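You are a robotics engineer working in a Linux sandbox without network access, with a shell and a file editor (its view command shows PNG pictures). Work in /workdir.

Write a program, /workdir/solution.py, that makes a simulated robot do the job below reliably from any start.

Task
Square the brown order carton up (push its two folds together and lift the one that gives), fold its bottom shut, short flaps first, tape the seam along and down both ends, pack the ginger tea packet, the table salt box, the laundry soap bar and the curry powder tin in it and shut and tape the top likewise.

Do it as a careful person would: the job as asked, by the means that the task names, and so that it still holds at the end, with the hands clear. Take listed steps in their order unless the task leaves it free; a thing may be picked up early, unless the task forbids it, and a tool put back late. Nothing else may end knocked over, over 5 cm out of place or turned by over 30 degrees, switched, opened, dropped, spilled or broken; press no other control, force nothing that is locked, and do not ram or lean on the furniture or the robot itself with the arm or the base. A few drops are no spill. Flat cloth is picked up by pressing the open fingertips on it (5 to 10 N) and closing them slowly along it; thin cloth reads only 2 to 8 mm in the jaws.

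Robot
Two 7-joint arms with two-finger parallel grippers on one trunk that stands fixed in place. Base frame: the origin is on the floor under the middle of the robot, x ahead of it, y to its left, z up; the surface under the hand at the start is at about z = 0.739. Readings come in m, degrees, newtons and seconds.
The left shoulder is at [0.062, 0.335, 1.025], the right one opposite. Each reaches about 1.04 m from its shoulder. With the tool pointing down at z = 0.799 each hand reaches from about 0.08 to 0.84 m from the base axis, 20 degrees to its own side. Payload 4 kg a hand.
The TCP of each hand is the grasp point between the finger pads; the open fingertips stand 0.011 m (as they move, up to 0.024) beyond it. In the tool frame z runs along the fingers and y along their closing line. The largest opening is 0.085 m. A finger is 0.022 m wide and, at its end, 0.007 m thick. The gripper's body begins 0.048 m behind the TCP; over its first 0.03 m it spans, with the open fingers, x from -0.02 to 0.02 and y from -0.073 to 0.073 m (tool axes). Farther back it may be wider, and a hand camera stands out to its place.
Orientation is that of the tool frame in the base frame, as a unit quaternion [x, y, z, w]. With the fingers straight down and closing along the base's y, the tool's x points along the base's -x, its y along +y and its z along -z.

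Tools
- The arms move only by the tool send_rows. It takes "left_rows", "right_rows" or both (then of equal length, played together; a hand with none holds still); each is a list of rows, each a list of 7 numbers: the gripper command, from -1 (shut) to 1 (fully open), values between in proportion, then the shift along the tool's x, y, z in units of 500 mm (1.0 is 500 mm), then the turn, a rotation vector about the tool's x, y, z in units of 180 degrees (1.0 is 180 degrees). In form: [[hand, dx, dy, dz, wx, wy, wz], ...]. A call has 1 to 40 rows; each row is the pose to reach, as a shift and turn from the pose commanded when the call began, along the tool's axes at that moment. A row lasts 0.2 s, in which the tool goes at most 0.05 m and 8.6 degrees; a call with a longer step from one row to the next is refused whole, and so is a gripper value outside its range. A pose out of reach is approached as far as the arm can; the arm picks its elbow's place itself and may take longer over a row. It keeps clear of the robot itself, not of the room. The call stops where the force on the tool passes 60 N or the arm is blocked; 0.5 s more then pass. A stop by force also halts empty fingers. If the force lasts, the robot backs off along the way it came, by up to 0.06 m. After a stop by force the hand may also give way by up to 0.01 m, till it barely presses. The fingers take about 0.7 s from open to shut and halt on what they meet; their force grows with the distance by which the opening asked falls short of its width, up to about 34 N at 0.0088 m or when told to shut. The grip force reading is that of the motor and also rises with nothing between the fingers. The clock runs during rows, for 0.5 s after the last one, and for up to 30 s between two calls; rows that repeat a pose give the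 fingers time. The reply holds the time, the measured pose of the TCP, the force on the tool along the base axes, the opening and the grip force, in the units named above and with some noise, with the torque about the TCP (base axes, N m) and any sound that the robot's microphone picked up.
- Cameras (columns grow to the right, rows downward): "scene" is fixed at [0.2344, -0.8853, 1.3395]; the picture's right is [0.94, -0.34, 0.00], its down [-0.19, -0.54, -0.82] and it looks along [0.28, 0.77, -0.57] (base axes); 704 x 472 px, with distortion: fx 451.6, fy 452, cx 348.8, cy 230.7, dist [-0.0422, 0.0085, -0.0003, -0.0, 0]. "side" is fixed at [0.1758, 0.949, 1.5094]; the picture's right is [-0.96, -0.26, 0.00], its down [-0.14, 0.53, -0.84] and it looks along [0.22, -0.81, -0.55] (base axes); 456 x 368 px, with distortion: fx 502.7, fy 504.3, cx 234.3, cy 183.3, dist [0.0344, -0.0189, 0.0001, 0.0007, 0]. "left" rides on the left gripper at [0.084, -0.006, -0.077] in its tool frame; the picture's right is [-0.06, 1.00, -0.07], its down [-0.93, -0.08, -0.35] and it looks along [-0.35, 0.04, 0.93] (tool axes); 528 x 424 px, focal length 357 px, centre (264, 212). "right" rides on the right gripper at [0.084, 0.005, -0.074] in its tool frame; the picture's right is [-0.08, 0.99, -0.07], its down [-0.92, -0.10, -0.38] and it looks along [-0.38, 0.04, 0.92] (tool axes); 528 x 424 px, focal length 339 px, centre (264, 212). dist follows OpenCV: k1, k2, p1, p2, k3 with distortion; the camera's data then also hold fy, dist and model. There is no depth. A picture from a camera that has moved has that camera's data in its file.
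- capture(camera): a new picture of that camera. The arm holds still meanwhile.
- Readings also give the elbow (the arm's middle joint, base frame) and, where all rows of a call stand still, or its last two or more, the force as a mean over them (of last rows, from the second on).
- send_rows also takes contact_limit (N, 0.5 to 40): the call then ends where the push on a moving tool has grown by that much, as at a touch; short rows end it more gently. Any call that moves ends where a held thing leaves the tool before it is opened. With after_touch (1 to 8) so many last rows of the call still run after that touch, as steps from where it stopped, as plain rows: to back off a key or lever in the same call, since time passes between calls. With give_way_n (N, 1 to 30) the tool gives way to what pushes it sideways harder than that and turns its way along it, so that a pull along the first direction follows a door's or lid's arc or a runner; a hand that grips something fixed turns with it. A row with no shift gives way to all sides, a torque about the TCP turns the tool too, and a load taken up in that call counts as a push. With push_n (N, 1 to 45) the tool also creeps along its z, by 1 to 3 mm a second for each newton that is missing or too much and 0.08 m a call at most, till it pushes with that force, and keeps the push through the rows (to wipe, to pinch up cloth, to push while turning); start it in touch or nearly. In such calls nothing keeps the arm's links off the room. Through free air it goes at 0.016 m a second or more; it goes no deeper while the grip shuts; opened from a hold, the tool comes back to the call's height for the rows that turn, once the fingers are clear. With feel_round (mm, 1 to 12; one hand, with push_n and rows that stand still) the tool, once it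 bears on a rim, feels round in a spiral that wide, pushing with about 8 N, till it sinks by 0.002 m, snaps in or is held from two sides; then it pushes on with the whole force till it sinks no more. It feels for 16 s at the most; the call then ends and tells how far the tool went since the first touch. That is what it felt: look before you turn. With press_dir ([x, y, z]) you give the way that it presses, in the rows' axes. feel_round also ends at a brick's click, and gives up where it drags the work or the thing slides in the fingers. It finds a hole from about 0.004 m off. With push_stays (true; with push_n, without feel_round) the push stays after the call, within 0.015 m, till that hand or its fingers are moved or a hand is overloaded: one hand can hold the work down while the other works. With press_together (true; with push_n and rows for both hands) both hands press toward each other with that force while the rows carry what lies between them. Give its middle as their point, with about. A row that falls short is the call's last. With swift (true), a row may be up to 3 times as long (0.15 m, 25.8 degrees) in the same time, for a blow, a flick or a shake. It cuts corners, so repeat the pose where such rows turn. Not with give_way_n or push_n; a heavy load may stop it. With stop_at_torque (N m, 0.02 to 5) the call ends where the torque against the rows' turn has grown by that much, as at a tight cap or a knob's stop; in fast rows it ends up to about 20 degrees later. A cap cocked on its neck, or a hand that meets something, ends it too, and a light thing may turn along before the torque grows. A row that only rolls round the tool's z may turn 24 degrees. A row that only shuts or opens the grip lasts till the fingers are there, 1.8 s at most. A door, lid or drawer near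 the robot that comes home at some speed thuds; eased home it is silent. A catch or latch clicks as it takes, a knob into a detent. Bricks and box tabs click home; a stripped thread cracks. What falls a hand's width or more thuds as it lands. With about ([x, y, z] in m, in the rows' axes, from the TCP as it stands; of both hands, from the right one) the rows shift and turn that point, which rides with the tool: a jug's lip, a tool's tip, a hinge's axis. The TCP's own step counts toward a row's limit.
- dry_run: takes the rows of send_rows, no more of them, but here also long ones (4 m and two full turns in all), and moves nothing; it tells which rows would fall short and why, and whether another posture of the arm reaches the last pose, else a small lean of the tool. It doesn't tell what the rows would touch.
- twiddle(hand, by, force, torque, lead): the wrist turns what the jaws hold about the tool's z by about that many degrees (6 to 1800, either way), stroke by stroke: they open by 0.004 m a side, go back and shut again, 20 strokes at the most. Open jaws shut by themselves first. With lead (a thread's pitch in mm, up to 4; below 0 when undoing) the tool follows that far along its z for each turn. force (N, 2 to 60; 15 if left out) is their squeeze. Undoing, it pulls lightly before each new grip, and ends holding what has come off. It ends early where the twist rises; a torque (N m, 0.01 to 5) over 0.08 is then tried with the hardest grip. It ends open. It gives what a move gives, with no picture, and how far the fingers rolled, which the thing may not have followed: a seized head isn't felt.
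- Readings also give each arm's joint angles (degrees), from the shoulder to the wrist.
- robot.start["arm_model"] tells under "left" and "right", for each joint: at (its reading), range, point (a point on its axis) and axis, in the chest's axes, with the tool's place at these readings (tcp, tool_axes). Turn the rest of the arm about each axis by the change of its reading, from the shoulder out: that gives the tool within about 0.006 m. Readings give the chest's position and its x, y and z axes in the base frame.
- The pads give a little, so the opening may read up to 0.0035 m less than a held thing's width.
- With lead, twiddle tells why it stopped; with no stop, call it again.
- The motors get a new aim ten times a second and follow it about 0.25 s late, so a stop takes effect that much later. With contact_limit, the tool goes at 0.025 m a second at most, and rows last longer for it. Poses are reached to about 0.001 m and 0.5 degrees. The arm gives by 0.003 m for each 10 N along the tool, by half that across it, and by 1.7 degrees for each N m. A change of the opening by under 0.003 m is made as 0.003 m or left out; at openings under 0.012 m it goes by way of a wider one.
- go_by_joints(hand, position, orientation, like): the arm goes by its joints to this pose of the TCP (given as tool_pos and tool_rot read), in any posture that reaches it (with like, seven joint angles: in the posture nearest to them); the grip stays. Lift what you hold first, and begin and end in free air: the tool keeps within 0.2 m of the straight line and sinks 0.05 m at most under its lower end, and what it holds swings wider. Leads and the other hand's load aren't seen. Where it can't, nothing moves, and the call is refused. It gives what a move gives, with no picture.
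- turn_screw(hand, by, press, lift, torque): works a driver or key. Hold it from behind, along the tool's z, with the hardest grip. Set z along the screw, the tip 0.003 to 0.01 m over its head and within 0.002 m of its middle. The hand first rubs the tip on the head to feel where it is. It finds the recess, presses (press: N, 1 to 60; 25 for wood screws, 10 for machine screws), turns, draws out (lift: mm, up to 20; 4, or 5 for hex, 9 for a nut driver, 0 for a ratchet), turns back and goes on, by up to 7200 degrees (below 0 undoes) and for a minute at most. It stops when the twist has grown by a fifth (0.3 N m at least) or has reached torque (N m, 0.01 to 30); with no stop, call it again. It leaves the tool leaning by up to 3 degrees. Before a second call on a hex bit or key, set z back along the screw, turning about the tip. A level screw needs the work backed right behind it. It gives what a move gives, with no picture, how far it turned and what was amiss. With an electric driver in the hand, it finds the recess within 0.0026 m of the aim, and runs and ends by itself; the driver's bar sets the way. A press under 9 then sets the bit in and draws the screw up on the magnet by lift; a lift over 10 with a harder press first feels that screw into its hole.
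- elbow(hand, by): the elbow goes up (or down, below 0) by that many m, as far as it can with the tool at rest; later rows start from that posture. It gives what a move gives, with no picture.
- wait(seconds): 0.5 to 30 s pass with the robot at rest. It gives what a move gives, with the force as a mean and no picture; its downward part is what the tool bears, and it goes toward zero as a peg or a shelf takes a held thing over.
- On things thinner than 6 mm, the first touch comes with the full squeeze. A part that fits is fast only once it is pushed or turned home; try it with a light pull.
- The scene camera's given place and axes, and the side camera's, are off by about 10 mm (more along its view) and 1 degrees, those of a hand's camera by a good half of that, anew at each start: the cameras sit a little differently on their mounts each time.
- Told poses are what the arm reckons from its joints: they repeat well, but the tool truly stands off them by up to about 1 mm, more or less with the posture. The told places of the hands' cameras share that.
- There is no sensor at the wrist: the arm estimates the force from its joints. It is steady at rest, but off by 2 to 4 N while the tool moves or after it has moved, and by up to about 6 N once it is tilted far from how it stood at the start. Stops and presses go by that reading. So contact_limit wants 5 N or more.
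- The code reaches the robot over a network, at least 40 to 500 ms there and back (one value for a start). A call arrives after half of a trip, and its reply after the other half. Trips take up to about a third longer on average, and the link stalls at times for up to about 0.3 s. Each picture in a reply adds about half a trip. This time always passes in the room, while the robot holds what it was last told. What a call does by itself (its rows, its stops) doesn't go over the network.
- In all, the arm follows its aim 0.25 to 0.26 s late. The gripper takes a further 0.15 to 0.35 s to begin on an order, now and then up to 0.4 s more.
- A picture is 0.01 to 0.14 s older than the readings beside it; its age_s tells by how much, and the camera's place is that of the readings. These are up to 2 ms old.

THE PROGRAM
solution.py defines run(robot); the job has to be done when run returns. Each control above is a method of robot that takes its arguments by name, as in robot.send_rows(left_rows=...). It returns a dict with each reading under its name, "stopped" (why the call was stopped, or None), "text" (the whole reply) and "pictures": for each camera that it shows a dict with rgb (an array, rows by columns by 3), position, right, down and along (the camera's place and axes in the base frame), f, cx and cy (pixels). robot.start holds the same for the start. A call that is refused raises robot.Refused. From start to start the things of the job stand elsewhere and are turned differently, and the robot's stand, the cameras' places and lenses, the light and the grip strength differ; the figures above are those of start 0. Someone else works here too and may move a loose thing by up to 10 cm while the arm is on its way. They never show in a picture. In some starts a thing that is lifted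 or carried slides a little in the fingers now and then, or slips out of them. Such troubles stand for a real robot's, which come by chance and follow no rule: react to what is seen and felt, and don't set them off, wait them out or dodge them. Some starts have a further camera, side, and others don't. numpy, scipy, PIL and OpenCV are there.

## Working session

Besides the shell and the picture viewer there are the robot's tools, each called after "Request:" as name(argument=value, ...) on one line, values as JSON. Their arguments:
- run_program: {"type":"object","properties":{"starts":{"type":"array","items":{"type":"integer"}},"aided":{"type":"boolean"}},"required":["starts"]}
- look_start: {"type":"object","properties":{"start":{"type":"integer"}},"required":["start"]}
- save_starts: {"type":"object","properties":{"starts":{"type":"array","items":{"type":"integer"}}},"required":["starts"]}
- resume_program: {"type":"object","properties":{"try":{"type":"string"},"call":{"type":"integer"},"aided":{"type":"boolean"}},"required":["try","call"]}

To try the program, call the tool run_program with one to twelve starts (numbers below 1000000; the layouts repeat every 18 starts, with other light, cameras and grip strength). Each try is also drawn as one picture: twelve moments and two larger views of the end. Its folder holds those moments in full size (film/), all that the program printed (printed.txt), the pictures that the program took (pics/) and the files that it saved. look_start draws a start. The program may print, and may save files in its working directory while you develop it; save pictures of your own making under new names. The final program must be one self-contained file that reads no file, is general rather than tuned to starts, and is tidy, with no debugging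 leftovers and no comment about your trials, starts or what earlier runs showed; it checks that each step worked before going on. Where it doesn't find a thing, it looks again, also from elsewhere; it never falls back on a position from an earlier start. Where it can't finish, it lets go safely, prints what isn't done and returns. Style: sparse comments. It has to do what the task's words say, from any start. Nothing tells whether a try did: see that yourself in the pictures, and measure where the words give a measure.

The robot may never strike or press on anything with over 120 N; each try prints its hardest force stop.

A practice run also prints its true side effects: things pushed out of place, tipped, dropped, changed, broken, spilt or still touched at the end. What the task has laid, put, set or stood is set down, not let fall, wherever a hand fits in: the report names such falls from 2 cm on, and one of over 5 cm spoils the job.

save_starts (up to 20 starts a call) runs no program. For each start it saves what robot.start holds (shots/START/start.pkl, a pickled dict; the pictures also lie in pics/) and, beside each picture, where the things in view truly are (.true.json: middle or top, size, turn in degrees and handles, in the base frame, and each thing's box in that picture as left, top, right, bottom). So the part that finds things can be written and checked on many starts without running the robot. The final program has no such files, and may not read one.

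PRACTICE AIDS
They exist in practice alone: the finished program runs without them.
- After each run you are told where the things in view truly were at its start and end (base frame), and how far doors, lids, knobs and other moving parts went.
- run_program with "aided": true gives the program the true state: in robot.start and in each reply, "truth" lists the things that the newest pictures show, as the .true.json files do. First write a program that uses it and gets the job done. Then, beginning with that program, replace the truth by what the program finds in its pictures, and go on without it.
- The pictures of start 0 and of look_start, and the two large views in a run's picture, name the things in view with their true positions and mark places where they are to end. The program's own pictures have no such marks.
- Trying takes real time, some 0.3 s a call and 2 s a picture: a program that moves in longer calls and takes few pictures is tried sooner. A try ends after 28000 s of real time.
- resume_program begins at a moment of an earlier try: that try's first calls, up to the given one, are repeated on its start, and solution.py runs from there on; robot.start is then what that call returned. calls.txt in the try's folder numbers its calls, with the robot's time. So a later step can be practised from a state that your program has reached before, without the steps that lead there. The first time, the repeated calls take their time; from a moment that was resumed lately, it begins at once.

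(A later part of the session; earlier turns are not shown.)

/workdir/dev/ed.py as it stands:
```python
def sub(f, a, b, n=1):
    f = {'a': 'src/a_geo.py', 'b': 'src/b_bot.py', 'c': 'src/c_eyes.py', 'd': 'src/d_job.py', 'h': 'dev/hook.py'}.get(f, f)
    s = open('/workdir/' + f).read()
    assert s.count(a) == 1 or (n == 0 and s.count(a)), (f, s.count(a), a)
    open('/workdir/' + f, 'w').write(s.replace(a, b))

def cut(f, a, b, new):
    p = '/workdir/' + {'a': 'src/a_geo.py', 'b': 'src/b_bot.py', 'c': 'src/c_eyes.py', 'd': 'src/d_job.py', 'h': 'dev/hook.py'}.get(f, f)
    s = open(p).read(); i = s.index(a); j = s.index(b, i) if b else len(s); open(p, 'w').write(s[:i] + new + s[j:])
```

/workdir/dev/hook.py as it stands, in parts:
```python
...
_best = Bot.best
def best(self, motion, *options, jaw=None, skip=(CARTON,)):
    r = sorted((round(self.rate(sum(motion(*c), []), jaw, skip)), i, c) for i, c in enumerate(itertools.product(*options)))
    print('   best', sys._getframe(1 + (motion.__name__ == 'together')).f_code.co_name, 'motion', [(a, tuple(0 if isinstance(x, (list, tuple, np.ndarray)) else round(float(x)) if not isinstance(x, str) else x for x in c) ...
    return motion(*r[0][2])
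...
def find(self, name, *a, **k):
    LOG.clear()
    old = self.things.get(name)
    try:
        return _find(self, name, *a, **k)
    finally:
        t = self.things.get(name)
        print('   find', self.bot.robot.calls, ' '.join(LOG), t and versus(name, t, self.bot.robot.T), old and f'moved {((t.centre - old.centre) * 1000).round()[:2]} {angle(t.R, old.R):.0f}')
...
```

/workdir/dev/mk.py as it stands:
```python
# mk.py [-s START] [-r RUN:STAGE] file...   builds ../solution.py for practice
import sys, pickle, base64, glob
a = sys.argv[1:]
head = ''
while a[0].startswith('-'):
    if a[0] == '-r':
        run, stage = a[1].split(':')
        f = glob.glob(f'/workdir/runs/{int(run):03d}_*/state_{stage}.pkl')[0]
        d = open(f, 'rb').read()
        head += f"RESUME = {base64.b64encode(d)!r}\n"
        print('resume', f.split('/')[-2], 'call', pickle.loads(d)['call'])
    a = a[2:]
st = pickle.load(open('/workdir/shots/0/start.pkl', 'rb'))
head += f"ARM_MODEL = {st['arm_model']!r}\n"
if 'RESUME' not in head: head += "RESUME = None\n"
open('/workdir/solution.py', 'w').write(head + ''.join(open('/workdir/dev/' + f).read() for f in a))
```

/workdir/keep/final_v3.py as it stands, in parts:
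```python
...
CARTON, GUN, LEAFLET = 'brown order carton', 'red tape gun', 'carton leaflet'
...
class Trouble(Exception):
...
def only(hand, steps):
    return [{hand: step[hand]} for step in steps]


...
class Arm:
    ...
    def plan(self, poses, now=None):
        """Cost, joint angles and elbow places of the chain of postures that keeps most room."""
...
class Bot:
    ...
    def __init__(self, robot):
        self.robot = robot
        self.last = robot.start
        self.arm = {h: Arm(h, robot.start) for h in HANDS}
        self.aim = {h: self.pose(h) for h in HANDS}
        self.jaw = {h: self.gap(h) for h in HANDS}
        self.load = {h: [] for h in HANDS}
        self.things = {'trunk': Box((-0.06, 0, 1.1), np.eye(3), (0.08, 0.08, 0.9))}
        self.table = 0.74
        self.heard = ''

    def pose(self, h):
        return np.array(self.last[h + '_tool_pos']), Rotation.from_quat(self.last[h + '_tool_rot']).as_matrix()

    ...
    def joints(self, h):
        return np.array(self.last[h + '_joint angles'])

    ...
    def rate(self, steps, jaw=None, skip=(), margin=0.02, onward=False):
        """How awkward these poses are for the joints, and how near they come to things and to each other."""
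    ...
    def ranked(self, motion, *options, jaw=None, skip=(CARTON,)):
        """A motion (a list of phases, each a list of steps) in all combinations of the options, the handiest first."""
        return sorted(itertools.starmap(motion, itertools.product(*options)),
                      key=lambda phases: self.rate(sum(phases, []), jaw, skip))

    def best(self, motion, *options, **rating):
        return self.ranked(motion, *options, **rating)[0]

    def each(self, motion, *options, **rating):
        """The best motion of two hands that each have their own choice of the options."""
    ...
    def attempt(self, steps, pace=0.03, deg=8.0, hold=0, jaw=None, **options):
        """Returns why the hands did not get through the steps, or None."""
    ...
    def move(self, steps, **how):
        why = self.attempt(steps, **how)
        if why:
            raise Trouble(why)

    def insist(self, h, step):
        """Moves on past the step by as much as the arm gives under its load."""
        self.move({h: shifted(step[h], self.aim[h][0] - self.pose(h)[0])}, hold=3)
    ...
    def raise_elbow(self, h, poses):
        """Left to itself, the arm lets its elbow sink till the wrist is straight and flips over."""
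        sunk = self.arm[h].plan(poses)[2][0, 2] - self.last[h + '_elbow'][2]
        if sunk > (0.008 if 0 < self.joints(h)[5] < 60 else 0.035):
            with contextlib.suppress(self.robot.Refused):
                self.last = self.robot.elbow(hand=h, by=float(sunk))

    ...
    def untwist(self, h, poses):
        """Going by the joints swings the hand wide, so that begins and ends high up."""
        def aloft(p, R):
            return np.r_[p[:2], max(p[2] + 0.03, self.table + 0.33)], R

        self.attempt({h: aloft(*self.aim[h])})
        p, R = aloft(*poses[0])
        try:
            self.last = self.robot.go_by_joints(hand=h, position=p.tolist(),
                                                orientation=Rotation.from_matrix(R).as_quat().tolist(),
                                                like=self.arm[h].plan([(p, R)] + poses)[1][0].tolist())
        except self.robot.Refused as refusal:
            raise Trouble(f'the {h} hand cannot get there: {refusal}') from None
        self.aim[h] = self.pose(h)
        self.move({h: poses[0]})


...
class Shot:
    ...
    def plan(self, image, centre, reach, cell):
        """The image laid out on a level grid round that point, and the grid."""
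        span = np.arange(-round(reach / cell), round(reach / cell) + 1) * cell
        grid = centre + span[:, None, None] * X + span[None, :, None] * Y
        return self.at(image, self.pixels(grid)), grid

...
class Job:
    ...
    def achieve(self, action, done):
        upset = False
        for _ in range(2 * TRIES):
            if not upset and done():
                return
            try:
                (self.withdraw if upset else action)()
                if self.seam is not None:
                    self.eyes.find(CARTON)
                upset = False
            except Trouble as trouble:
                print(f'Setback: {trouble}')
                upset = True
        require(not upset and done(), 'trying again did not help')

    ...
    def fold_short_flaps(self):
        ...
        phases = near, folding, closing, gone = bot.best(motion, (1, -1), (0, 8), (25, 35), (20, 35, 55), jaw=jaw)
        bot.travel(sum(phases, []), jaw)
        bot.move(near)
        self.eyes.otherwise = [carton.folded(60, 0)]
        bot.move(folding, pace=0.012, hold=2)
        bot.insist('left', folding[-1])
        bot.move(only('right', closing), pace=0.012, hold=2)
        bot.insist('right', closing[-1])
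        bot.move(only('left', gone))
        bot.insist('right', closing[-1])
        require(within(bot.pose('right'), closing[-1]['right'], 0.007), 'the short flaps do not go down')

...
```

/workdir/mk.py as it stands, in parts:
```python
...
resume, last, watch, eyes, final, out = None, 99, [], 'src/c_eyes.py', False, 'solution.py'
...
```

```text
truly, at the start (base frame, m): brown order carton middle [0.577, -0.194, 0.734], turned -108.0 degrees; ginger tea packet middle [0.495, 0.044, 0.75], turned -67.0 degrees; brown order carton inside top [0.534, -0.18, 0.81], turned -108.0 degrees; table salt box middle [0.65, -0.022, 0.752], turned 139.0 degrees; laundry soap bar middle [0.52, 0.163, 0.749], turned 40.0 degrees; curry powder tin middle [0.666, 0.051, 0.753], turned 44.0 degrees; brown order carton back bottom flap middle [0.446, -0.309, 0.743], turned to 0.0 degrees (shut 90.0, open 0.0); brown order carton front bottom flap middle [0.492, -0.166, 0.734], turned to 0.0 degrees (shut 90.0, open 0.0); brown order carton left bottom flap middle [0.505, -0.139, 0.74], turned to 0.0 degrees (shut 90.0, open 0.0); brown order carton back wall middle [0.53, -0.337, 0.743], turned to 178.0 degrees (shut 90.0, open 0.0); brown order carton left wall middle [0.586, -0.165, 0.74], turned to 2.0 degrees (shut 90.0, open 0.0); brown order carton right bottom flap middle [0.44, -0.339, 0.736], turned to -0.0 degrees (shut 90.0, open 0.0); brown order carton right wall middle [0.521, -0.365, 0.736], turned to 2.0 degrees (shut 90.0, open 0.0); brown order carton back top flap middle [0.614, -0.364, 0.743], turned to 0.0 degrees (shut 90.0, open 0.0); brown order carton left top flap middle [0.667, -0.192, 0.74], turned to 0.0 degrees (shut 90.0, open 0.0); brown order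 carton front top flap middle [0.661, -0.222, 0.734], turned to 0.0 degrees (shut 90.0, open 0.0)
truly, at the end (base frame, m): brown order carton middle [0.479, -0.058, 0.784], turned 14.0 degrees; ginger tea packet middle [0.463, -0.144, 0.757], turned -76.0 degrees; brown order carton inside top [0.498, -0.133, 0.74], turned 14.0 degrees; table salt box middle [0.462, -0.143, 0.795], turned 104.0 degrees; laundry soap bar middle [0.536, -0.126, 0.756], turned -76.0 degrees; curry powder tin middle [0.537, -0.126, 0.794], turned 3.0 degrees; brown order carton front top flap middle [0.488, -0.095, 0.835], turned to 90.3 degrees (shut 90.0, open 0.0); brown order carton back top flap middle [0.508, -0.17, 0.835], turned to 90.1 degrees (shut 90.0, open 0.0); brown order carton left top flap middle [0.432, -0.149, 0.831], turned to 90.0 degrees (shut 90.0, open 0.0); brown order carton right top flap middle [0.565, -0.116, 0.831], turned to 90.0 degrees (shut 90.0, open 0.0); brown order carton back wall middle [0.518, -0.207, 0.784], turned to 90.4 degrees (shut 90.0, open 0.0); brown order carton left wall middle [0.395, -0.159, 0.784], turned to 89.6 degrees (shut 90.0, open 0.0); brown order carton right wall middle [0.602, -0.106, 0.784], turned to 89.6 degrees (shut 90.0, open 0.0); brown order carton left bottom flap middle [0.432, -0.149, 0.737], turned to 89.7 degrees (shut 90.0, open 0.0); brown order carton back bottom flap middle [0.508, -0.17, 0.734], turned to 90.0 degrees (shut 90.0, open 0.0); brown order carton front bottom flap middle [0.488, -0.095, 0.734], turned to 90.0 degrees (shut 90.0, open 0.0)
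truly, parts that move: brown order carton back bottom flap turns from 90 (shut) to 0 (open) degrees: 0 at the start, 0 to 90.3 on the way, 90 at the end; brown order carton front bottom flap turns from 90 (shut) to 0 (open) degrees: 0 at the start, 0 to 90.5 on the way, 90 at the end; brown order carton left bottom flap turns from 90 (shut) to 0 (open) degrees: 0 at the start, 0 to 94.1 on the way, 89.7 at the end; brown order carton back wall turns from 90 (shut) to 0 (open) degrees: 178 at the start, 46.8 to 178 on the way, 90.4 at the end; brown order carton left wall turns from 90 (shut) to 0 (open) degrees: 2 at the start, 2 to 133.2 on the way, 89.6 at the end; brown order carton right bottom flap turns from 90 (shut) to 0 (open) degrees: -0 at the start, -0.3 to 94.1 on the way, 89.7 at the end; brown order carton right wall turns from 90 (shut) to 0 (open) degrees: 2 at the start, 2 to 133.2 on the way, 89.6 at the end; brown order carton back top flap turns from 90 (shut) to 0 (open) degrees: 0 at the start, -79.9 to 90.3 on the way, 90.1 at the end
Setback: the left hand lost what it held
The carton is packed and sealed.

start 3053: the program ran to its end; ended at 1216 s after 538 calls; force stops 0; side effects: none; picture: runs/087_start3053/film.png
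truly, at the start (base frame, m): brown order carton middle [0.49, -0.207, 0.75], turned -96.0 degrees; ginger tea packet middle [0.584, 0.015, 0.766], turned -77.0 degrees; brown order carton inside top [0.446, -0.202, 0.827], turned -96.0 degrees; table salt box middle [0.495, 0.212, 0.768], turned -65.0 degrees; laundry soap bar middle [0.476, 0.084, 0.765], turned 134.0 degrees; curry powder tin middle [0.657, -0.037, 0.769], turned 33.0 degrees; brown order carton back wall middle [0.474, -0.356, 0.759], turned to 178.0 degrees (shut 90.0, open 0.0); brown order carton back top flap middle [0.562, -0.366, 0.759], turned to 0.0 degrees (shut 90.0, open 0.0); brown order carton back bottom flap middle [0.385, -0.347, 0.759], turned to 0.0 degrees (shut 90.0, open 0.0); brown order carton left wall middle [0.493, -0.177, 0.757], turned to 2.0 degrees (shut 90.0, open 0.0); brown order carton front top flap middle [0.578, -0.217, 0.75], turned to 0.0 degrees (shut 90.0, open 0.0); brown order carton left top flap middle [0.578, -0.186, 0.757], turned to 0.0 degrees (shut 90.0, open 0.0); brown order carton front bottom flap middle [0.402, -0.197, 0.75], turned to 0.0 degrees (shut 90.0, open 0.0); brown order carton left bottom flap middle [0.409, -0.168, 0.757], turned to 0.0 degrees (shut 90.0, open 0.0); red tape gun middle [0.446, -0.613, 0.777], turned 9.0 degrees; carton leaflet middle [0.813, -0.23, 0.881], turned -95.0 degrees
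truly, at the end (base frame, m): brown order carton middle [0.481, -0.07, 0.801], turned 15.0 degrees; ginger tea packet middle [0.465, -0.154, 0.773], turned -75.0 degrees; brown order carton inside top [0.501, -0.145, 0.756], turned 15.0 degrees; table salt box middle [0.464, -0.155, 0.811], turned -75.0 degrees; laundry soap bar middle [0.538, -0.135, 0.772], turned 105.0 degrees; curry powder tin middle [0.538, -0.134, 0.81], turned -42.0 degrees; brown order carton back top flap middle [0.512, -0.182, 0.851], turned to 90.2 degrees (shut 90.0, open 0.0); brown order carton front top flap middle [0.491, -0.107, 0.851], turned to 90.3 degrees (shut 90.0, open 0.0); brown order carton left top flap middle [0.435, -0.162, 0.848], turned to 90.0 degrees (shut 90.0, open 0.0); brown order carton right top flap middle [0.568, -0.127, 0.848], turned to 90.0 degrees (shut 90.0, open 0.0); brown order carton back wall middle [0.522, -0.219, 0.801], turned to 90.7 degrees (shut 90.0, open 0.0); brown order carton left wall middle [0.398, -0.172, 0.801], turned to 89.3 degrees (shut 90.0, open 0.0); brown order carton right wall middle [0.605, -0.117, 0.801], turned to 89.4 degrees (shut 90.0, open 0.0); brown order carton left bottom flap middle [0.435, -0.162, 0.754], turned to 89.7 degrees (shut 90.0, open 0.0); brown order carton back bottom flap middle [0.512, -0.182, 0.75], turned to 90.0 degrees (shut 90.0, open 0.0); brown order carton front bottom flap middle [0.491, -0.107, 0.75], turned to 90.0 degrees (shut 90.0, open 0.0)
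truly, parts that move: brown order carton back wall turns from 90 (shut) to 0 (open) degrees: 178 at the start, 46.5 to 178 on the way, 90.7 at the end; brown order carton back top flap turns from 90 (shut) to 0 (open) degrees: 0 at the start, -79.2 to 90.3 on the way, 90.2 at the end; brown order carton back bottom flap turns from 90 (shut) to 0 (open) degrees: 0 at the start, 0 to 90.3 on the way, 90 at the end; brown order carton left wall turns from 90 (shut) to 0 (open) degrees: 2 at the start, 2 to 133.5 on the way, 89.3 at the end; brown order carton front top flap turns from 90 (shut) to 0 (open) degrees: 0 at the start, -79.7 to 90.6 on the way, 90.3 at the end; brown order carton left top flap turns from 90 (shut) to 0 (open) degrees: 0 at the start, -1.5 to 95.9 on the way, 90 at the end; brown order carton front bottom flap turns from 90 (shut) to 0 (open) degrees: 0 at the start, 0 to 90.6 on the way, 90 at the end; brown order carton left bottom flap turns from 90 (shut) to 0 (open) degrees: 0 at the start, -0.2 to 94.2 on the way, 89.7 at the end
The carton is packed and sealed.
```

```bash
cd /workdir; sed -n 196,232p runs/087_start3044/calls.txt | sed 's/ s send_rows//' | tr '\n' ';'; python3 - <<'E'
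import glob,cv2,numpy as np
ps=sorted(glob.glob('/workdir/runs/087_start3044/film/*.png'))[-4:]
print([p[-12:] for p in ps])
cv2.imwrite('/workdir/dev/near.png',np.hstack([cv2.resize(cv2.imread(p),(330,240)) for p in ps]))
E
```

```text
196 425.9;197 425.9 s capture;198 426.1 s capture;199 431.9;200 434.2;201 436.4;202 438.5;203 440.0;204 441.4;205 443.2;206 446.7;207 447.4;208 452.5;209 455.9;210 458.1;211 460.3;212 460.4 s capture;213 460.5 s capture;214 466.2;215 468.4;216 470.6;217 472.6;218 473.3;219 474.7;220 481.1;221 482.4;222 484.4;223 485.8;224 487.1;225 488.9;226 492.6;227 494.2 s elbow;228 499.3;229 500.1;230 503.5;231 505.9;232 508.0;['/08_314s.png', '/09_393s.png', '/10_493s.png', '/11_602s.png']
```

View /workdir/dev/near.png

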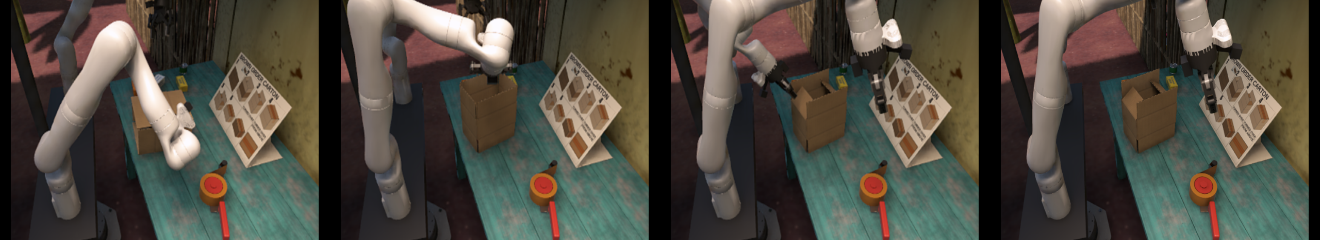

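```bash
cd /workdir && cat > solution.py <<'E'
def run(robot):
    print(robot.start['text'][:1300])
E
```

```text
(no output)
```

Request:
resume_program(try="087_start3044", call=224, aided=true)

```text
start 3044: the program ran to its end; ended at 487 s after 0 calls; force stops 0; side effects: order carton left bottom is still touched; order carton right bottom is still touched; picture: runs/088_start3044/film.png
truly, at the start (base frame, m): brown order carton middle [0.592, -0.087, 0.751], turned -118.0 degrees; ginger tea packet middle [0.43, 0.049, 0.767], turned -110.0 degrees; brown order carton inside top [0.553, -0.066, 0.827], turned -118.0 degrees; table salt box middle [0.373, 0.182, 0.769], turned 155.0 degrees; laundry soap bar middle [0.647, 0.214, 0.766], turned -98.0 degrees; curry powder tin middle [0.601, 0.062, 0.77], turned 140.0 degrees; brown order carton back wall middle [0.523, -0.219, 0.76], turned to 178.0 degrees (shut 90.0, open 0.0); brown order carton back bottom flap middle [0.444, -0.178, 0.76], turned to 0.0 degrees (shut 90.0, open 0.0); brown order carton right wall middle [0.509, -0.246, 0.753], turned to 2.0 degrees (shut 90.0, open 0.0); brown order carton right bottom flap middle [0.433, -0.207, 0.753], turned to -0.0 degrees (shut 90.0, open 0.0); brown order carton back top flap middle [0.601, -0.261, 0.76], turned to 0.0 degrees (shut 90.0, open 0.0); brown order carton right top flap middle [0.584, -0.285, 0.753], turned to -0.0 degrees (shut 90.0, open 0.0); brown order carton front bottom flap middle [0.513, -0.045, 0.751], turned to 0.0 degrees (shut 90.0, open 0.0); brown order carton left wall middle [0.606, -0.06, 0.757], turned to 2.0 degrees (shut 90.0, open 0.0); brown order carton left bottom flap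 middle [0.531, -0.021, 0.757], turned to 0.0 degrees (shut 90.0, open 0.0); brown order carton front top flap middle [0.671, -0.128, 0.751], turned to 0.0 degrees (shut 90.0, open 0.0)
truly, at the end (base frame, m): brown order carton middle [0.466, 0.042, 0.875], turned -161.0 degrees; ginger tea packet middle [0.429, 0.319, 0.767], turned -90.0 degrees; brown order carton inside top [0.491, -0.031, 0.92], turned -161.0 degrees; table salt box middle [0.559, 0.34, 0.769], turned -135.0 degrees; laundry soap bar middle [0.7, 0.299, 0.766], turned -90.0 degrees; curry powder tin middle [0.748, 0.439, 0.77], turned 125.0 degrees; brown order carton back bottom flap middle [0.514, -0.104, 0.964], turned to 0.0 degrees (shut 90.0, open 0.0); brown order carton left bottom flap middle [0.555, -0.008, 0.92], turned to 92.9 degrees (shut 90.0, open 0.0); brown order carton right bottom flap middle [0.425, -0.053, 0.92], turned to 92.6 degrees (shut 90.0, open 0.0); brown order carton back wall middle [0.514, -0.104, 0.875], turned to 90.6 degrees (shut 90.0, open 0.0); brown order carton front bottom flap middle [0.466, 0.042, 0.964], turned to 0.0 degrees (shut 90.0, open 0.0); brown order carton left wall middle [0.591, 0.004, 0.875], turned to 89.4 degrees (shut 90.0, open 0.0); brown order carton right wall middle [0.389, -0.066, 0.875], turned to 89.4 degrees (shut 90.0, open 0.0); brown order carton back top flap middle [0.515, -0.104, 0.787], turned to -1.0 degrees (shut 90.0, open 0.0); brown order carton front top flap middle [0.466, 0.041, 0.787], turned to 1.3 degrees (shut 90.0, open 0.0); brown order carton left top flap middle [0.591, 0.004, 0.791], turned to -0.0 degrees (shut 90.0, open 0.0)
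truly, parts that move: brown order carton back wall turns from 90 (shut) to 0 (open) degrees: 178 at the start, 46.7 to 178 on the way, 90.6 at the end; brown order carton back bottom flap turns from 90 (shut) to 0 (open) degrees: 0 at the start, 0 to 0 on the way, 0 at the end; brown order carton right wall turns from 90 (shut) to 0 (open) degrees: 2 at the start, 2 to 133.3 on the way, 89.4 at the end; brown order carton right bottom flap turns from 90 (shut) to 0 (open) degrees: -0 at the start, -0 to 96.7 on the way, 92.6 at the end; brown order carton back top flap turns from 90 (shut) to 0 (open) degrees: 0 at the start, -1 to 0.4 on the way, -1 at the end; brown order carton right top flap turns from 90 (shut) to 0 (open) degrees: -0 at the start, -0 to -0 on the way, -0 at the end; brown order carton front bottom flap turns from 90 (shut) to 0 (open) degrees: 0 at the start, 0 to 0 on the way, 0 at the end; brown order carton left wall turns from 90 (shut) to 0 (open) degrees: 2 at the start, 2 to 133.3 on the way, 89.4 at the end
t: 487.1
left_tool_pos: [0.3663, -0.0837, 1.0157]
left_tool_rot: [-0.196, 0.933, -0.06, 0.295]
left_wrist_force: [0.6, -0.1, -0.5]
left_moment: [0.15, -0.03, 0.05]
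left_finger_gap: 0.0
left_grip_force: 34.7
left_joint angles: [106.7, 26.9, 50.0, 97.3, 14.2, 48.7, 85.3]
left_elbow: [0.0109, 0.1409, 1.3979]
left hand out of reach, approached as far as the arm can: row 4 (row 4: the arm would meet the other arm; short by 0.012 m and 0.0 degrees)
right_tool_pos: [0.499, -0.0498, 0.9331]
right_tool_rot: [0.817, -0.573, -0.058, -0.041]
right_wrist_force: [-0.4, 1.8, 5.1]
right_moment: [-0.27, 0.03, 0.17]
right_finger_gap: 0.0853
right_grip_force: 0.3
right_joint angles: [48.4, 35.9, 35.0, 83.7, -30.0, 68.8, -77.0]
right_elbow: [0.2308, -0.1481, 1.3639]
left joints allow a turn about the tool's z of: [0.0, -50.0]
chest position: [-0.0002, 0.0, 1.0249]
chest axes: [[1.0, 0.0, 0.0001], [0.0, 1.0, 0.0], [-0.0001, 0.0, 1.0]]
```

```bash
cd /workdir && python3 - <<'E'
exec(open('dev/ed.py').read())
sub('d',"        bot.move(only('left', gone))\n","        bot.attempt(only('left', gone))\n")
cut('b','''        """Left to itself, the arm lets its elbow sink''',"            with contextlib.suppress(self.robot.Refused):\n                self.last = self.robot.elbow",
'''        """Left to itself, the elbow sinks into the other arm's way, or till the wrist is straight and flips over."""
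        _, aside, sunk = self.arm[h].plan(poses)[2][0] - self.last[h + '_elbow']
        if sunk > (0.008 if 0 < self.joints(h)[5] < 60 or aside * self.arm[h].side > 0.03 else 0.035):
''')
sub('b',"        self.heard = ''\n\n    def pose","        self.heard = ''\n        self.stops = 0\n\n    def pose")
cut('b','''the handiest first."""''',"    def best(self",'''the handiest first.
        After stops, chance has a say in the order, so that one motion is not tried over and over."""
        motions = list(itertools.starmap(motion, itertools.product(*options)))
        chance = np.random.default_rng(self.stops).random(len(motions)) * 70 * min(self.stops, 4)
        costs = chance + [self.rate(sum(phases, []), jaw, skip) for phases in motions]
        return [motions[k] for k in costs.argsort(kind='stable')]

''')
sub('b',"        if why:\n            raise Trouble(why)\n\n    def insist","        if why:\n            self.stops += 1\n            raise Trouble(why)\n\n    def insist")
sub('b',"        except self.robot.Refused as refusal:\n","        except self.robot.Refused as refusal:\n            self.stops += 1\n")
sub('d',"                    self.eyes.find(CARTON)\n                upset = False\n","                    self.eyes.find(CARTON)\n                if not upset:\n                    self.bot.stops = 0\n                upset = False\n")
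E
./mk.py -f -o dev/_f.py; diff keep/final_v3.py dev/_f.py | grep '^[<>]' | cut -c1-140; grep -n "ranked\|_best" dev/hook.py | cut -c1-200; ./mk.py -l 7
```

```text
>         self.stops = 0
<         """A motion (a list of phases, each a list of steps) in all combinations of the options, the handiest first."""
<         return sorted(itertools.starmap(motion, itertools.product(*options)),
<                       key=lambda phases: self.rate(sum(phases, []), jaw, skip))
>         """A motion (a list of phases, each a list of steps) in all combinations of the options, the handiest first.
>         After stops, chance has a say in the order, so that one motion is not tried over and over."""
>         motions = list(itertools.starmap(motion, itertools.product(*options)))
>         chance = np.random.default_rng(self.stops).random(len(motions)) * 70 * min(self.stops, 4)
>         costs = chance + [self.rate(sum(phases, []), jaw, skip) for phases in motions]
>         return [motions[k] for k in costs.argsort(kind='stable')]
>             self.stops += 1
<         """Left to itself, the arm lets its elbow sink till the wrist is straight and flips over."""
<         sunk = self.arm[h].plan(poses)[2][0, 2] - self.last[h + '_elbow'][2]
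<         if sunk > (0.008 if 0 < self.joints(h)[5] < 60 else 0.035):
>         """Left to itself, the elbow sinks into the other arm's way, or till the wrist is straight and flips over."""
>         _, aside, sunk = self.arm[h].plan(poses)[2][0] - self.last[h + '_elbow']
>         if sunk > (0.008 if 0 < self.joints(h)[5] < 60 or aside * self.arm[h].side > 0.03 else 0.035):
>             self.stops += 1
>                 if not upset:
>                     self.bot.stops = 0
<         bot.move(only('left', gone))
>         bot.attempt(only('left', gone))
142:_best = Bot.best
```

```bash
cd /workdir && ls && ls keep && wc -l src/*.py && head -c 300 solution.py | cut -c1-200
```

```text
at.sh
dev
fk.sh
keep
l.sh
mk.py
p.sh
pics
runs
sc.sh
shots
solution.py
src
start0
v
027_start17
028_start17
032_start17
035_start17
036_start17
037_start17
final_v1.py
final_v2.py
final_v3.py
first_0.pkl
first_1.pkl
first_2.pkl
first_3.pkl
first_5.pkl
first_7.pkl
src_076
src_ctx3
src_v2
src_v3
  291 src/a_geo.py
  214 src/b_bot.py
  407 src/c_eyes.py
  743 src/d_job.py
 1655 total
"""Erects, tapes, packs and seals the order carton. Lengths are in metres, angles in degrees."""
import contextlib
import itertools
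import math
import re

import cv2
import numpy as np
from scipy.optimize import least_squares
from scipy.spatial.transform import Rotation

X, Y, Z = np.eye(3)
HANDS = 
```

```bash
cd /workdir && ./mk.py -f -o /tmp/v4.py && diff keep/final_v3.py /tmp/v4.py | cut -c1-170
```

```text
Traceback (most recent call last):
  File "/workdir/./mk.py", line 24, in <module>
    open('/workdir/' + out, 'w').write(s)
    ~~~~^^^^^^^^^^^^^^^^^^^^^^^^
FileNotFoundError: [Errno 2] No such file or directory: '/workdir//tmp/v4.py'
```

```bash
cd /workdir && ./mk.py -f -o keep/cand_v4.py && diff keep/final_v3.py keep/cand_v4.py | cut -c1-170; cat mk.py; ls -la solution.py
```

```text
310a311
>         self.stops = 0
356,358c357,362
<         """A motion (a list of phases, each a list of steps) in all combinations of the options, the handiest first."""
<         return sorted(itertools.starmap(motion, itertools.product(*options)),
<                       key=lambda phases: self.rate(sum(phases, []), jaw, skip))
---
>         """A motion (a list of phases, each a list of steps) in all combinations of the options, the handiest first.
>         After stops, chance has a say in the order, so that one motion is not tried over and over."""
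>         motions = list(itertools.starmap(motion, itertools.product(*options)))
>         chance = np.random.default_rng(self.stops).random(len(motions)) * 70 * min(self.stops, 4)
>         costs = chance + [self.rate(sum(phases, []), jaw, skip) for phases in motions]
>         return [motions[k] for k in costs.argsort(kind='stable')]
420a425
>             self.stops += 1
473,475c478,480
<         """Left to itself, the arm lets its elbow sink till the wrist is straight and flips over."""
<         sunk = self.arm[h].plan(poses)[2][0, 2] - self.last[h + '_elbow'][2]
<         if sunk > (0.008 if 0 < self.joints(h)[5] < 60 else 0.035):
---
>         """Left to itself, the elbow sinks into the other arm's way, or till the wrist is straight and flips over."""
>         _, aside, sunk = self.arm[h].plan(poses)[2][0] - self.last[h + '_elbow']
>         if sunk > (0.008 if 0 < self.joints(h)[5] < 60 or aside * self.arm[h].side > 0.03 else 0.035):
496a502
>             self.stops += 1
951a958,959
>                 if not upset:
>                     self.bot.stops = 0
1271c1279
<         bot.move(only('left', gone))
---
>         bot.attempt(only('left', gone))
#!/usr/bin/env python3
# mk.py [-r RUN[:START]:STAGE] [-l LAST] [-w cam,stage,...] [-v] [-f] [extra files]   (-v real vision, -f final)
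import sys, base64, glob
a = sys.argv[1:]
resume, last, watch, eyes, final, out = None, 99, [], 'src/c_eyes.py', False, 'solution.py'
while a and a[0].startswith('-'):
    k = a.pop(0)
    if k == '-r':
        run, stage = a.pop(0).split(':')
        f = glob.glob(f'/workdir/runs/{int(run.split("_")[0]):03d}_*{(run.split("_") + [""])[1]}/**/state_{stage}_*.pkl', recursive=True)[0]
        resume = base64.b64encode(__import__('zlib').compress(open(f, 'rb').read()))
        print('resume', f)
    if k == '-l': last = int(a.pop(0))
    if k == '-w': watch = a.pop(0).split(',')
    if k == '-s': eyes = 'dev/stub.py'
    if k == '-f': final, eyes = True, 'src/c_eyes.py'
    if k == '-o': out = a.pop(0)
s = ''.join(open('/workdir/' + f).read() for f in ['src/a_geo.py', 'src/b_bot.py', eyes, 'src/d_job.py'])
if not final:
    s = s.replace("(offset - off) @ way", "(offset - off) @ way; print('   @', round(offset @ way * 1000), round((ROLLER_GIVE - lack) * 1000), 'R' * bot.heard.count('rip') or '-', round(off @ left * 1000), round(offset @ left * 1000))")
    src = s.split('\n')
    s += f'\nRESUME = {resume!r}\nLAST = {last}\nWATCH = {watch!r}\nSOURCE = {src!r} + [""] * 999\n' + open('/workdir/dev/hook.py').read()
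    s += ''.join(open('/workdir/' + f).read() for f in a)
open('/workdir/' + out, 'w').write(s)
-rw-r--r-- 1 agent agent 180914 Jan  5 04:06 solution.py
```

```bash
cd /workdir && cat src/b_bot.py | cut -c1-140
```

```text
class Bot:
    """Moves the hands through steps (a pose for each hand named) and keeps them clear of the known things."""
    # Spheres (x, y, z, radius) that cover gripper, camera and wrist in the tool's axes.
    BODY = [(0, 0.048, -0.05, 0.022), (0, -0.048, -0.05, 0.022), (0, 0.048, -0.08, 0.024), (0, -0.048, -0.08, 0.024),
            (0, 0, -0.115, 0.04), (0, 0, -0.17, 0.045), (0, 0, -0.24, 0.05), (0, 0, -0.31, 0.06),
            (0.082, 0, -0.096, 0.027), (0.06, 0, -0.164, 0.038), (-0.038, 0, -0.1, 0.022)]

    def __init__(self, robot):
        self.robot = robot
        self.last = robot.start
        self.arm = {h: Arm(h, robot.start) for h in HANDS}
        self.aim = {h: self.pose(h) for h in HANDS}
        self.jaw = {h: self.gap(h) for h in HANDS}
        self.load = {h: [] for h in HANDS}
        self.things = {'trunk': Box((-0.06, 0, 1.1), np.eye(3), (0.08, 0.08, 0.9))}
        self.table = 0.74
        self.heard = ''
        self.stops = 0

    def pose(self, h):
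        return np.array(self.last[h + '_tool_pos']), Rotation.from_quat(self.last[h + '_tool_rot']).as_matrix()

    def gap(self, h):
        return self.last[h + '_finger_gap']

    def force(self, h):
        return np.array(self.last.get(h + '_mean force') or self.last[h + '_wrist_force'])

    def holds(self, h):
        return self.gap(h) > self.jaw[h] + 0.0005 and self.last[h + '_grip_force'] > 3

    def joints(self, h):
        return np.array(self.last[h + '_joint angles'])

    def spheres(self, h, poses, elbows, gap):
        own = np.array(self.BODY + [(0, s * (gap / 2 + 0.004), z, 0.011) for s in (1, -1)
                                    for z in (-0.02, tip_length(gap) - 0.011)] + self.load[h])
        hand = np.array([p + own[:, :3] @ R.T for p, R in poses])
        wrist, shoulder = hand[:, 7], self.arm[h].shoulder
        links = [wrist + s * (elbows - wrist) for s in (0.25, 0.5, 0.75, 1)]
        links += [elbows + s * (shoulder - elbows) for s in (0.25, 0.5, 0.75, 1)]
        links += [links[-1] - Z * 0.1, links[-1] - Z * 0.2]
        return np.concatenate([hand, np.stack(links, 1)], 1), np.r_[own[:, 3], [0.055] * len(links)]

    def rate(self, steps, jaw=None, skip=(), margin=0.02, onward=False):
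        """How awkward these poses are for the joints, and how near they come to things and to each other."""
        cost, bodies, gaps, tracks = 0.0, [], [], by_hand(steps)
        for h, poses in tracks.items():
            resting = all(pose is self.aim[h] for pose in poses)
            poses = poses[:1] if resting else poses
            strain, _, elbows = self.arm[h].plan(poses, self.joints(h) if onward else None)
            points, radii = self.spheres(h, poses, elbows, (jaw or {}).get(h, self.jaw[h]))
            bodies.append((points, radii))
            if not resting:
                cost += strain
                gaps += [(box.distance(points) - radii).min(1) for name, box in self.things.items() if name not in skip]
                gaps.append((points[..., 2] - radii).min(1) - self.table + margin)
        if len(bodies) == 2:
            (a, ra), (b, rb) = bodies
            gaps.append((np.linalg.norm(a[:, :, None] - b[:, None], axis=3) - ra[:, None] - rb).min((1, 2)))
        return cost + sum(500 * (np.maximum(0, 1 - gap / margin) ** 2 + np.maximum(0, gap / -0.002) ** 2).sum() for gap in gaps)

    def ranked(self, motion, *options, jaw=None, skip=(CARTON,)):
        """A motion (a list of phases, each a list of steps) in all combinations of the options, the handiest first.
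        After stops, chance has a say in the order, so that one motion is not tried over and over."""
        motions = list(itertools.starmap(motion, itertools.product(*options)))
        chance = np.random.default_rng(self.stops).random(len(motions)) * 70 * min(self.stops, 4)
        costs = chance + [self.rate(sum(phases, []), jaw, skip) for phases in motions]
        return [motions[k] for k in costs.argsort(kind='stable')]

    def best(self, motion, *options, **rating):
        return self.ranked(motion, *options, **rating)[0]

    def each(self, motion, *options, **rating):
        """The best motion of two hands that each have their own choice of the options."""
            return [[{**a, **b} for a, b in zip(*phase)] for phase in zip(left, right)]

        return self.best(together, *(self.ranked(motion, [h], *options, **rating)[:5] for h in HANDS), **rating)

    def row(self, h, p, R):
        p0, R0 = self.aim[h]
        turned = Rotation.from_matrix(R0.T @ R).as_rotvec() / math.pi
        return [float(v) for v in (np.clip(2 * self.jaw[h] / OPEN - 1, -1, 1), *(R0.T @ (p - p0) / 0.5), *turned)]

    def send(self, fine, **options):
        """Plays one row for each step. Returns why the rows ended early, or None."""
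        rows = {h + '_rows': [self.row(h, *pose) for pose in poses] for h, poses in by_hand(fine).items()}
        self.last = self.robot.send_rows(**rows, **options)
        self.heard += self.last.get('heard') or ''
        why = self.last['stopped']
        self.aim.update({h: self.pose(h) for h in HANDS} if why else fine[-1])
        for h in fine[-1]:
            if not within(self.pose(h), self.aim[h], 0.02 + 0.001 * np.linalg.norm(self.force(h))):
                why = f'the {h} hand fell short'
                self.aim.update({h: self.pose(h) for h in fine[-1]})
        for h in HANDS:
            if self.load[h] and not self.holds(h):
                self.load[h] = []
                raise Trouble(f'the {h} hand lost what it held')
        return why

    def path(self, steps, pace, deg):
        now, fine = dict(self.aim), []
        for to in steps if isinstance(steps, list) else [steps]:
            n = math.ceil(max(max(np.linalg.norm(to[h][0] - now[h][0]) / pace, angle(now[h][1], to[h][1]) / deg, 1)
                              for h in to))
            fine += [{h: blend(now[h], to[h], (i + 1) / n) for h in to} for i in range(n)]
            now = to
        return fine

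    def attempt(self, steps, pace=0.03, deg=8.0, hold=0, jaw=None, **options):
        """Returns why the hands did not get through the steps, or None."""
        fine, before = self.path(steps, pace, deg), dict(self.aim)
        fine += fine[-1:] * hold
        self.jaw.update({h: jaw[h] for h in fine[0] if h in (jaw or {}) and not self.load[h]})
        while fine:
            why = self.send(fine[:40], **options)
            parted = re.search(r'row (\d+) \(\w+ hand\): the held thing left', why or '')
            if parted:
                # Empty fingers that come off the card count as having lost it.
                fine = self.path([{**before, **step} for step in fine[int(parted[1]) - 1:]], pace, deg)
            elif why:
                return why
            else:
                fine = fine[40:]
        return None

    def move(self, steps, **how):
        why = self.attempt(steps, **how)
        if why:
            self.stops += 1
            raise Trouble(why)

    def insist(self, h, step):
        """Moves on past the step by as much as the arm gives under its load."""
        self.move({h: shifted(step[h], self.aim[h][0] - self.pose(h)[0])}, hold=3)

    def grip(self, **jaws):
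        self.attempt({h: self.aim[h] for h in jaws}, hold=1, jaw=jaws)

    def route(self, h, poses, height, inward):
        """Waypoints to the first of these poses, turning the tool the way round that its joints allow."""
        arm, home = self.arm[h], np.array([0.42, self.arm[h].side * 0.3, 0])
        ends = []
        for p, R in (self.aim[h], poses[0]):
            via = p + inward * (home - p)
            ends.append((np.r_[via[:2], max(p[2], height)], R))
        q0 = arm.plan([self.aim[h], ends[0]], self.joints(h))[1][-1]
        q1 = arm.plan([ends[1]] + poses)[1][0]
        n = math.ceil(np.abs(q1 - q0).max() / 30 + 1e-6)
        middle = [(ends[0][0] + s * (ends[1][0] - ends[0][0]), arm.orientation(q0 + s * (q1 - q0)))
                  for s in np.arange(1, n) / n]
        return [ends[0]] + middle + [ends[1], poses[0]]

    def travel(self, steps, jaw=None, skip=()):
        """Takes the hands through free air to the first step, in postures that suit the later ones."""
        todo = by_hand(steps)
        while todo:
            ways = []
            for (h, poses), rise, inward in itertools.product(todo.items(), (0, 0.06, 0.12, 0.2, 0.3, 0.4), (0, 0.35, 0.8)):
                low = min(self.aim[h][0][2], poses[0][0][2])
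                way = [{h: pose} for pose in self.route(h, poses, low + rise, inward)]
                fine = [{**self.aim, **step} for step in self.path(way, 0.03, 15)]
                ways.append((self.rate(fine, jaw, skip, 0.03, onward=True) + 8 * len(fine), h, way))
            _, h, way = min(ways, key=lambda w: w[0])
            poses = todo.pop(h)
            if not self.follow(h, way, jaw):
                self.untwist(h, poses)
            self.raise_elbow(h, poses)
            self.settle(h, poses[0])

    def follow(self, h, way, jaw):
        """Returns whether the hand got there and, if it is empty, with its wrist bent the right way."""
        fine = self.path(way, 0.048, 8.4)
        tilted = not self.load[h] and max(step[h][1][2, 2] for step in fine) > -0.7
        stride = 8 if tilted else len(fine)
        for k in range(0, len(fine), stride):
            self.raise_elbow(h, [self.aim[h]] + by_hand(fine[k:])[h])
            if self.attempt(fine[k:k + stride], pace=0.049, deg=8.5, jaw=jaw):
                return False
        return self.joints(h)[5] > 0 or bool(self.load[h])

    def raise_elbow(self, h, poses):
        """Left to itself, the elbow sinks into the other arm's way, or till the wrist is straight and flips over."""
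        _, aside, sunk = self.arm[h].plan(poses)[2][0] - self.last[h + '_elbow']
        if sunk > (0.008 if 0 < self.joints(h)[5] < 60 or aside * self.arm[h].side > 0.03 else 0.035):
            with contextlib.suppress(self.robot.Refused):
                self.last = self.robot.elbow(hand=h, by=float(sunk))

    def settle(self, h, goal):
        """After a stop, or with a load, the hand stands a little off its aim."""
        if not within(self.pose(h), goal, 0.0015):
            self.aim[h] = self.pose(h)
            self.move({h: goal})

    def untwist(self, h, poses):
        """Going by the joints swings the hand wide, so that begins and ends high up."""
        def aloft(p, R):
            return np.r_[p[:2], max(p[2] + 0.03, self.table + 0.33)], R

        self.attempt({h: aloft(*self.aim[h])})
        p, R = aloft(*poses[0])
        try:
            self.last = self.robot.go_by_joints(hand=h, position=p.tolist(),
                                                orientation=Rotation.from_matrix(R).as_quat().tolist(),
                                                like=self.arm[h].plan([(p, R)] + poses)[1][0].tolist())
        except self.robot.Refused as refusal:
            self.stops += 1
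            raise Trouble(f'the {h} hand cannot get there: {refusal}') from None
        self.aim[h] = self.pose(h)
        self.move({h: poses[0]})
```

Request:
run_program(starts=[3044], aided=true)

```text
start 3044: the program ran to its end; ended at 598 s after 280 calls; force stops 0; side effects: none; picture: runs/089_start3044/film.png
truly, at the start (base frame, m): brown order carton middle [0.592, -0.087, 0.751], turned -118.0 degrees; ginger tea packet middle [0.43, 0.049, 0.767], turned -110.0 degrees; brown order carton inside top [0.553, -0.066, 0.827], turned -118.0 degrees; table salt box middle [0.373, 0.182, 0.769], turned 155.0 degrees; laundry soap bar middle [0.647, 0.214, 0.766], turned -98.0 degrees; curry powder tin middle [0.601, 0.062, 0.77], turned 140.0 degrees; brown order carton back wall middle [0.523, -0.219, 0.76], turned to 178.0 degrees (shut 90.0, open 0.0); brown order carton back bottom flap middle [0.444, -0.178, 0.76], turned to 0.0 degrees (shut 90.0, open 0.0); brown order carton right wall middle [0.509, -0.246, 0.753], turned to 2.0 degrees (shut 90.0, open 0.0); brown order carton right bottom flap middle [0.433, -0.207, 0.753], turned to -0.0 degrees (shut 90.0, open 0.0); brown order carton back top flap middle [0.601, -0.261, 0.76], turned to 0.0 degrees (shut 90.0, open 0.0); brown order carton right top flap middle [0.584, -0.285, 0.753], turned to -0.0 degrees (shut 90.0, open 0.0); brown order carton front bottom flap middle [0.513, -0.045, 0.751], turned to 0.0 degrees (shut 90.0, open 0.0); brown order carton left wall middle [0.606, -0.06, 0.757], turned to 2.0 degrees (shut 90.0, open 0.0); brown order carton left bottom flap middle [0.531, -0.021, 0.757], turned to 0.0 degrees (shut 90.0, open 0.0);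 brown order carton front top flap middle [0.671, -0.128, 0.751], turned to 0.0 degrees (shut 90.0, open 0.0)
truly, at the end (base frame, m): brown order carton middle [0.439, 0.032, 0.875], turned -156.0 degrees; ginger tea packet middle [0.43, 0.31, 0.767], turned -90.0 degrees; brown order carton inside top [0.47, -0.038, 0.92], turned -156.0 degrees; table salt box middle [0.56, 0.339, 0.769], turned -135.0 degrees; laundry soap bar middle [0.7, 0.269, 0.766], turned -90.0 degrees; curry powder tin middle [0.691, 0.419, 0.77], turned 125.0 degrees; brown order carton back bottom flap middle [0.486, -0.074, 0.926], turned to 90.2 degrees (shut 90.0, open 0.0); brown order carton front bottom flap middle [0.454, -0.003, 0.926], turned to 90.3 degrees (shut 90.0, open 0.0); brown order carton right bottom flap middle [0.408, -0.067, 0.922], turned to 90.0 degrees (shut 90.0, open 0.0); brown order carton left bottom flap middle [0.533, -0.01, 0.922], turned to 90.0 degrees (shut 90.0, open 0.0); brown order carton back wall middle [0.502, -0.108, 0.875], turned to 90.1 degrees (shut 90.0, open 0.0); brown order carton right wall middle [0.373, -0.083, 0.875], turned to 89.9 degrees (shut 90.0, open 0.0); brown order carton left wall middle [0.568, 0.006, 0.875], turned to 89.9 degrees (shut 90.0, open 0.0); brown order carton front top flap middle [0.439, 0.031, 0.787], turned to 1.2 degrees (shut 90.0, open 0.0); brown order carton back top flap middle [0.502, -0.108, 0.787], turned to 0.5 degrees (shut 90.0, open 0.0); brown order carton right top flap middle [0.373, -0.082, 0.791], turned to -0.0 degrees (shut 90.0, open 0.0)
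truly, parts that move: brown order carton back wall turns from 90 (shut) to 0 (open) degrees: 178 at the start, 47.2 to 178 on the way, 90.1 at the end; brown order carton back bottom flap turns from 90 (shut) to 0 (open) degrees: 0 at the start, 0 to 90.3 on the way, 90.2 at the end; brown order carton right wall turns from 90 (shut) to 0 (open) degrees: 2 at the start, 2 to 132.8 on the way, 89.9 at the end; brown order carton right bottom flap turns from 90 (shut) to 0 (open) degrees: -0 at the start, -0 to 94.7 on the way, 90 at the end; brown order carton back top flap turns from 90 (shut) to 0 (open) degrees: 0 at the start, -0.4 to 4.5 on the way, 0.5 at the end; brown order carton right top flap turns from 90 (shut) to 0 (open) degrees: -0 at the start, -0 to -0 on the way, -0 at the end; brown order carton front bottom flap turns from 90 (shut) to 0 (open) degrees: 0 at the start, 0 to 90.6 on the way, 90.3 at the end; brown order carton left wall turns from 90 (shut) to 0 (open) degrees: 2 at the start, 2 to 132.8 on the way, 89.9 at the end
reached 8 end setbacks 0
```

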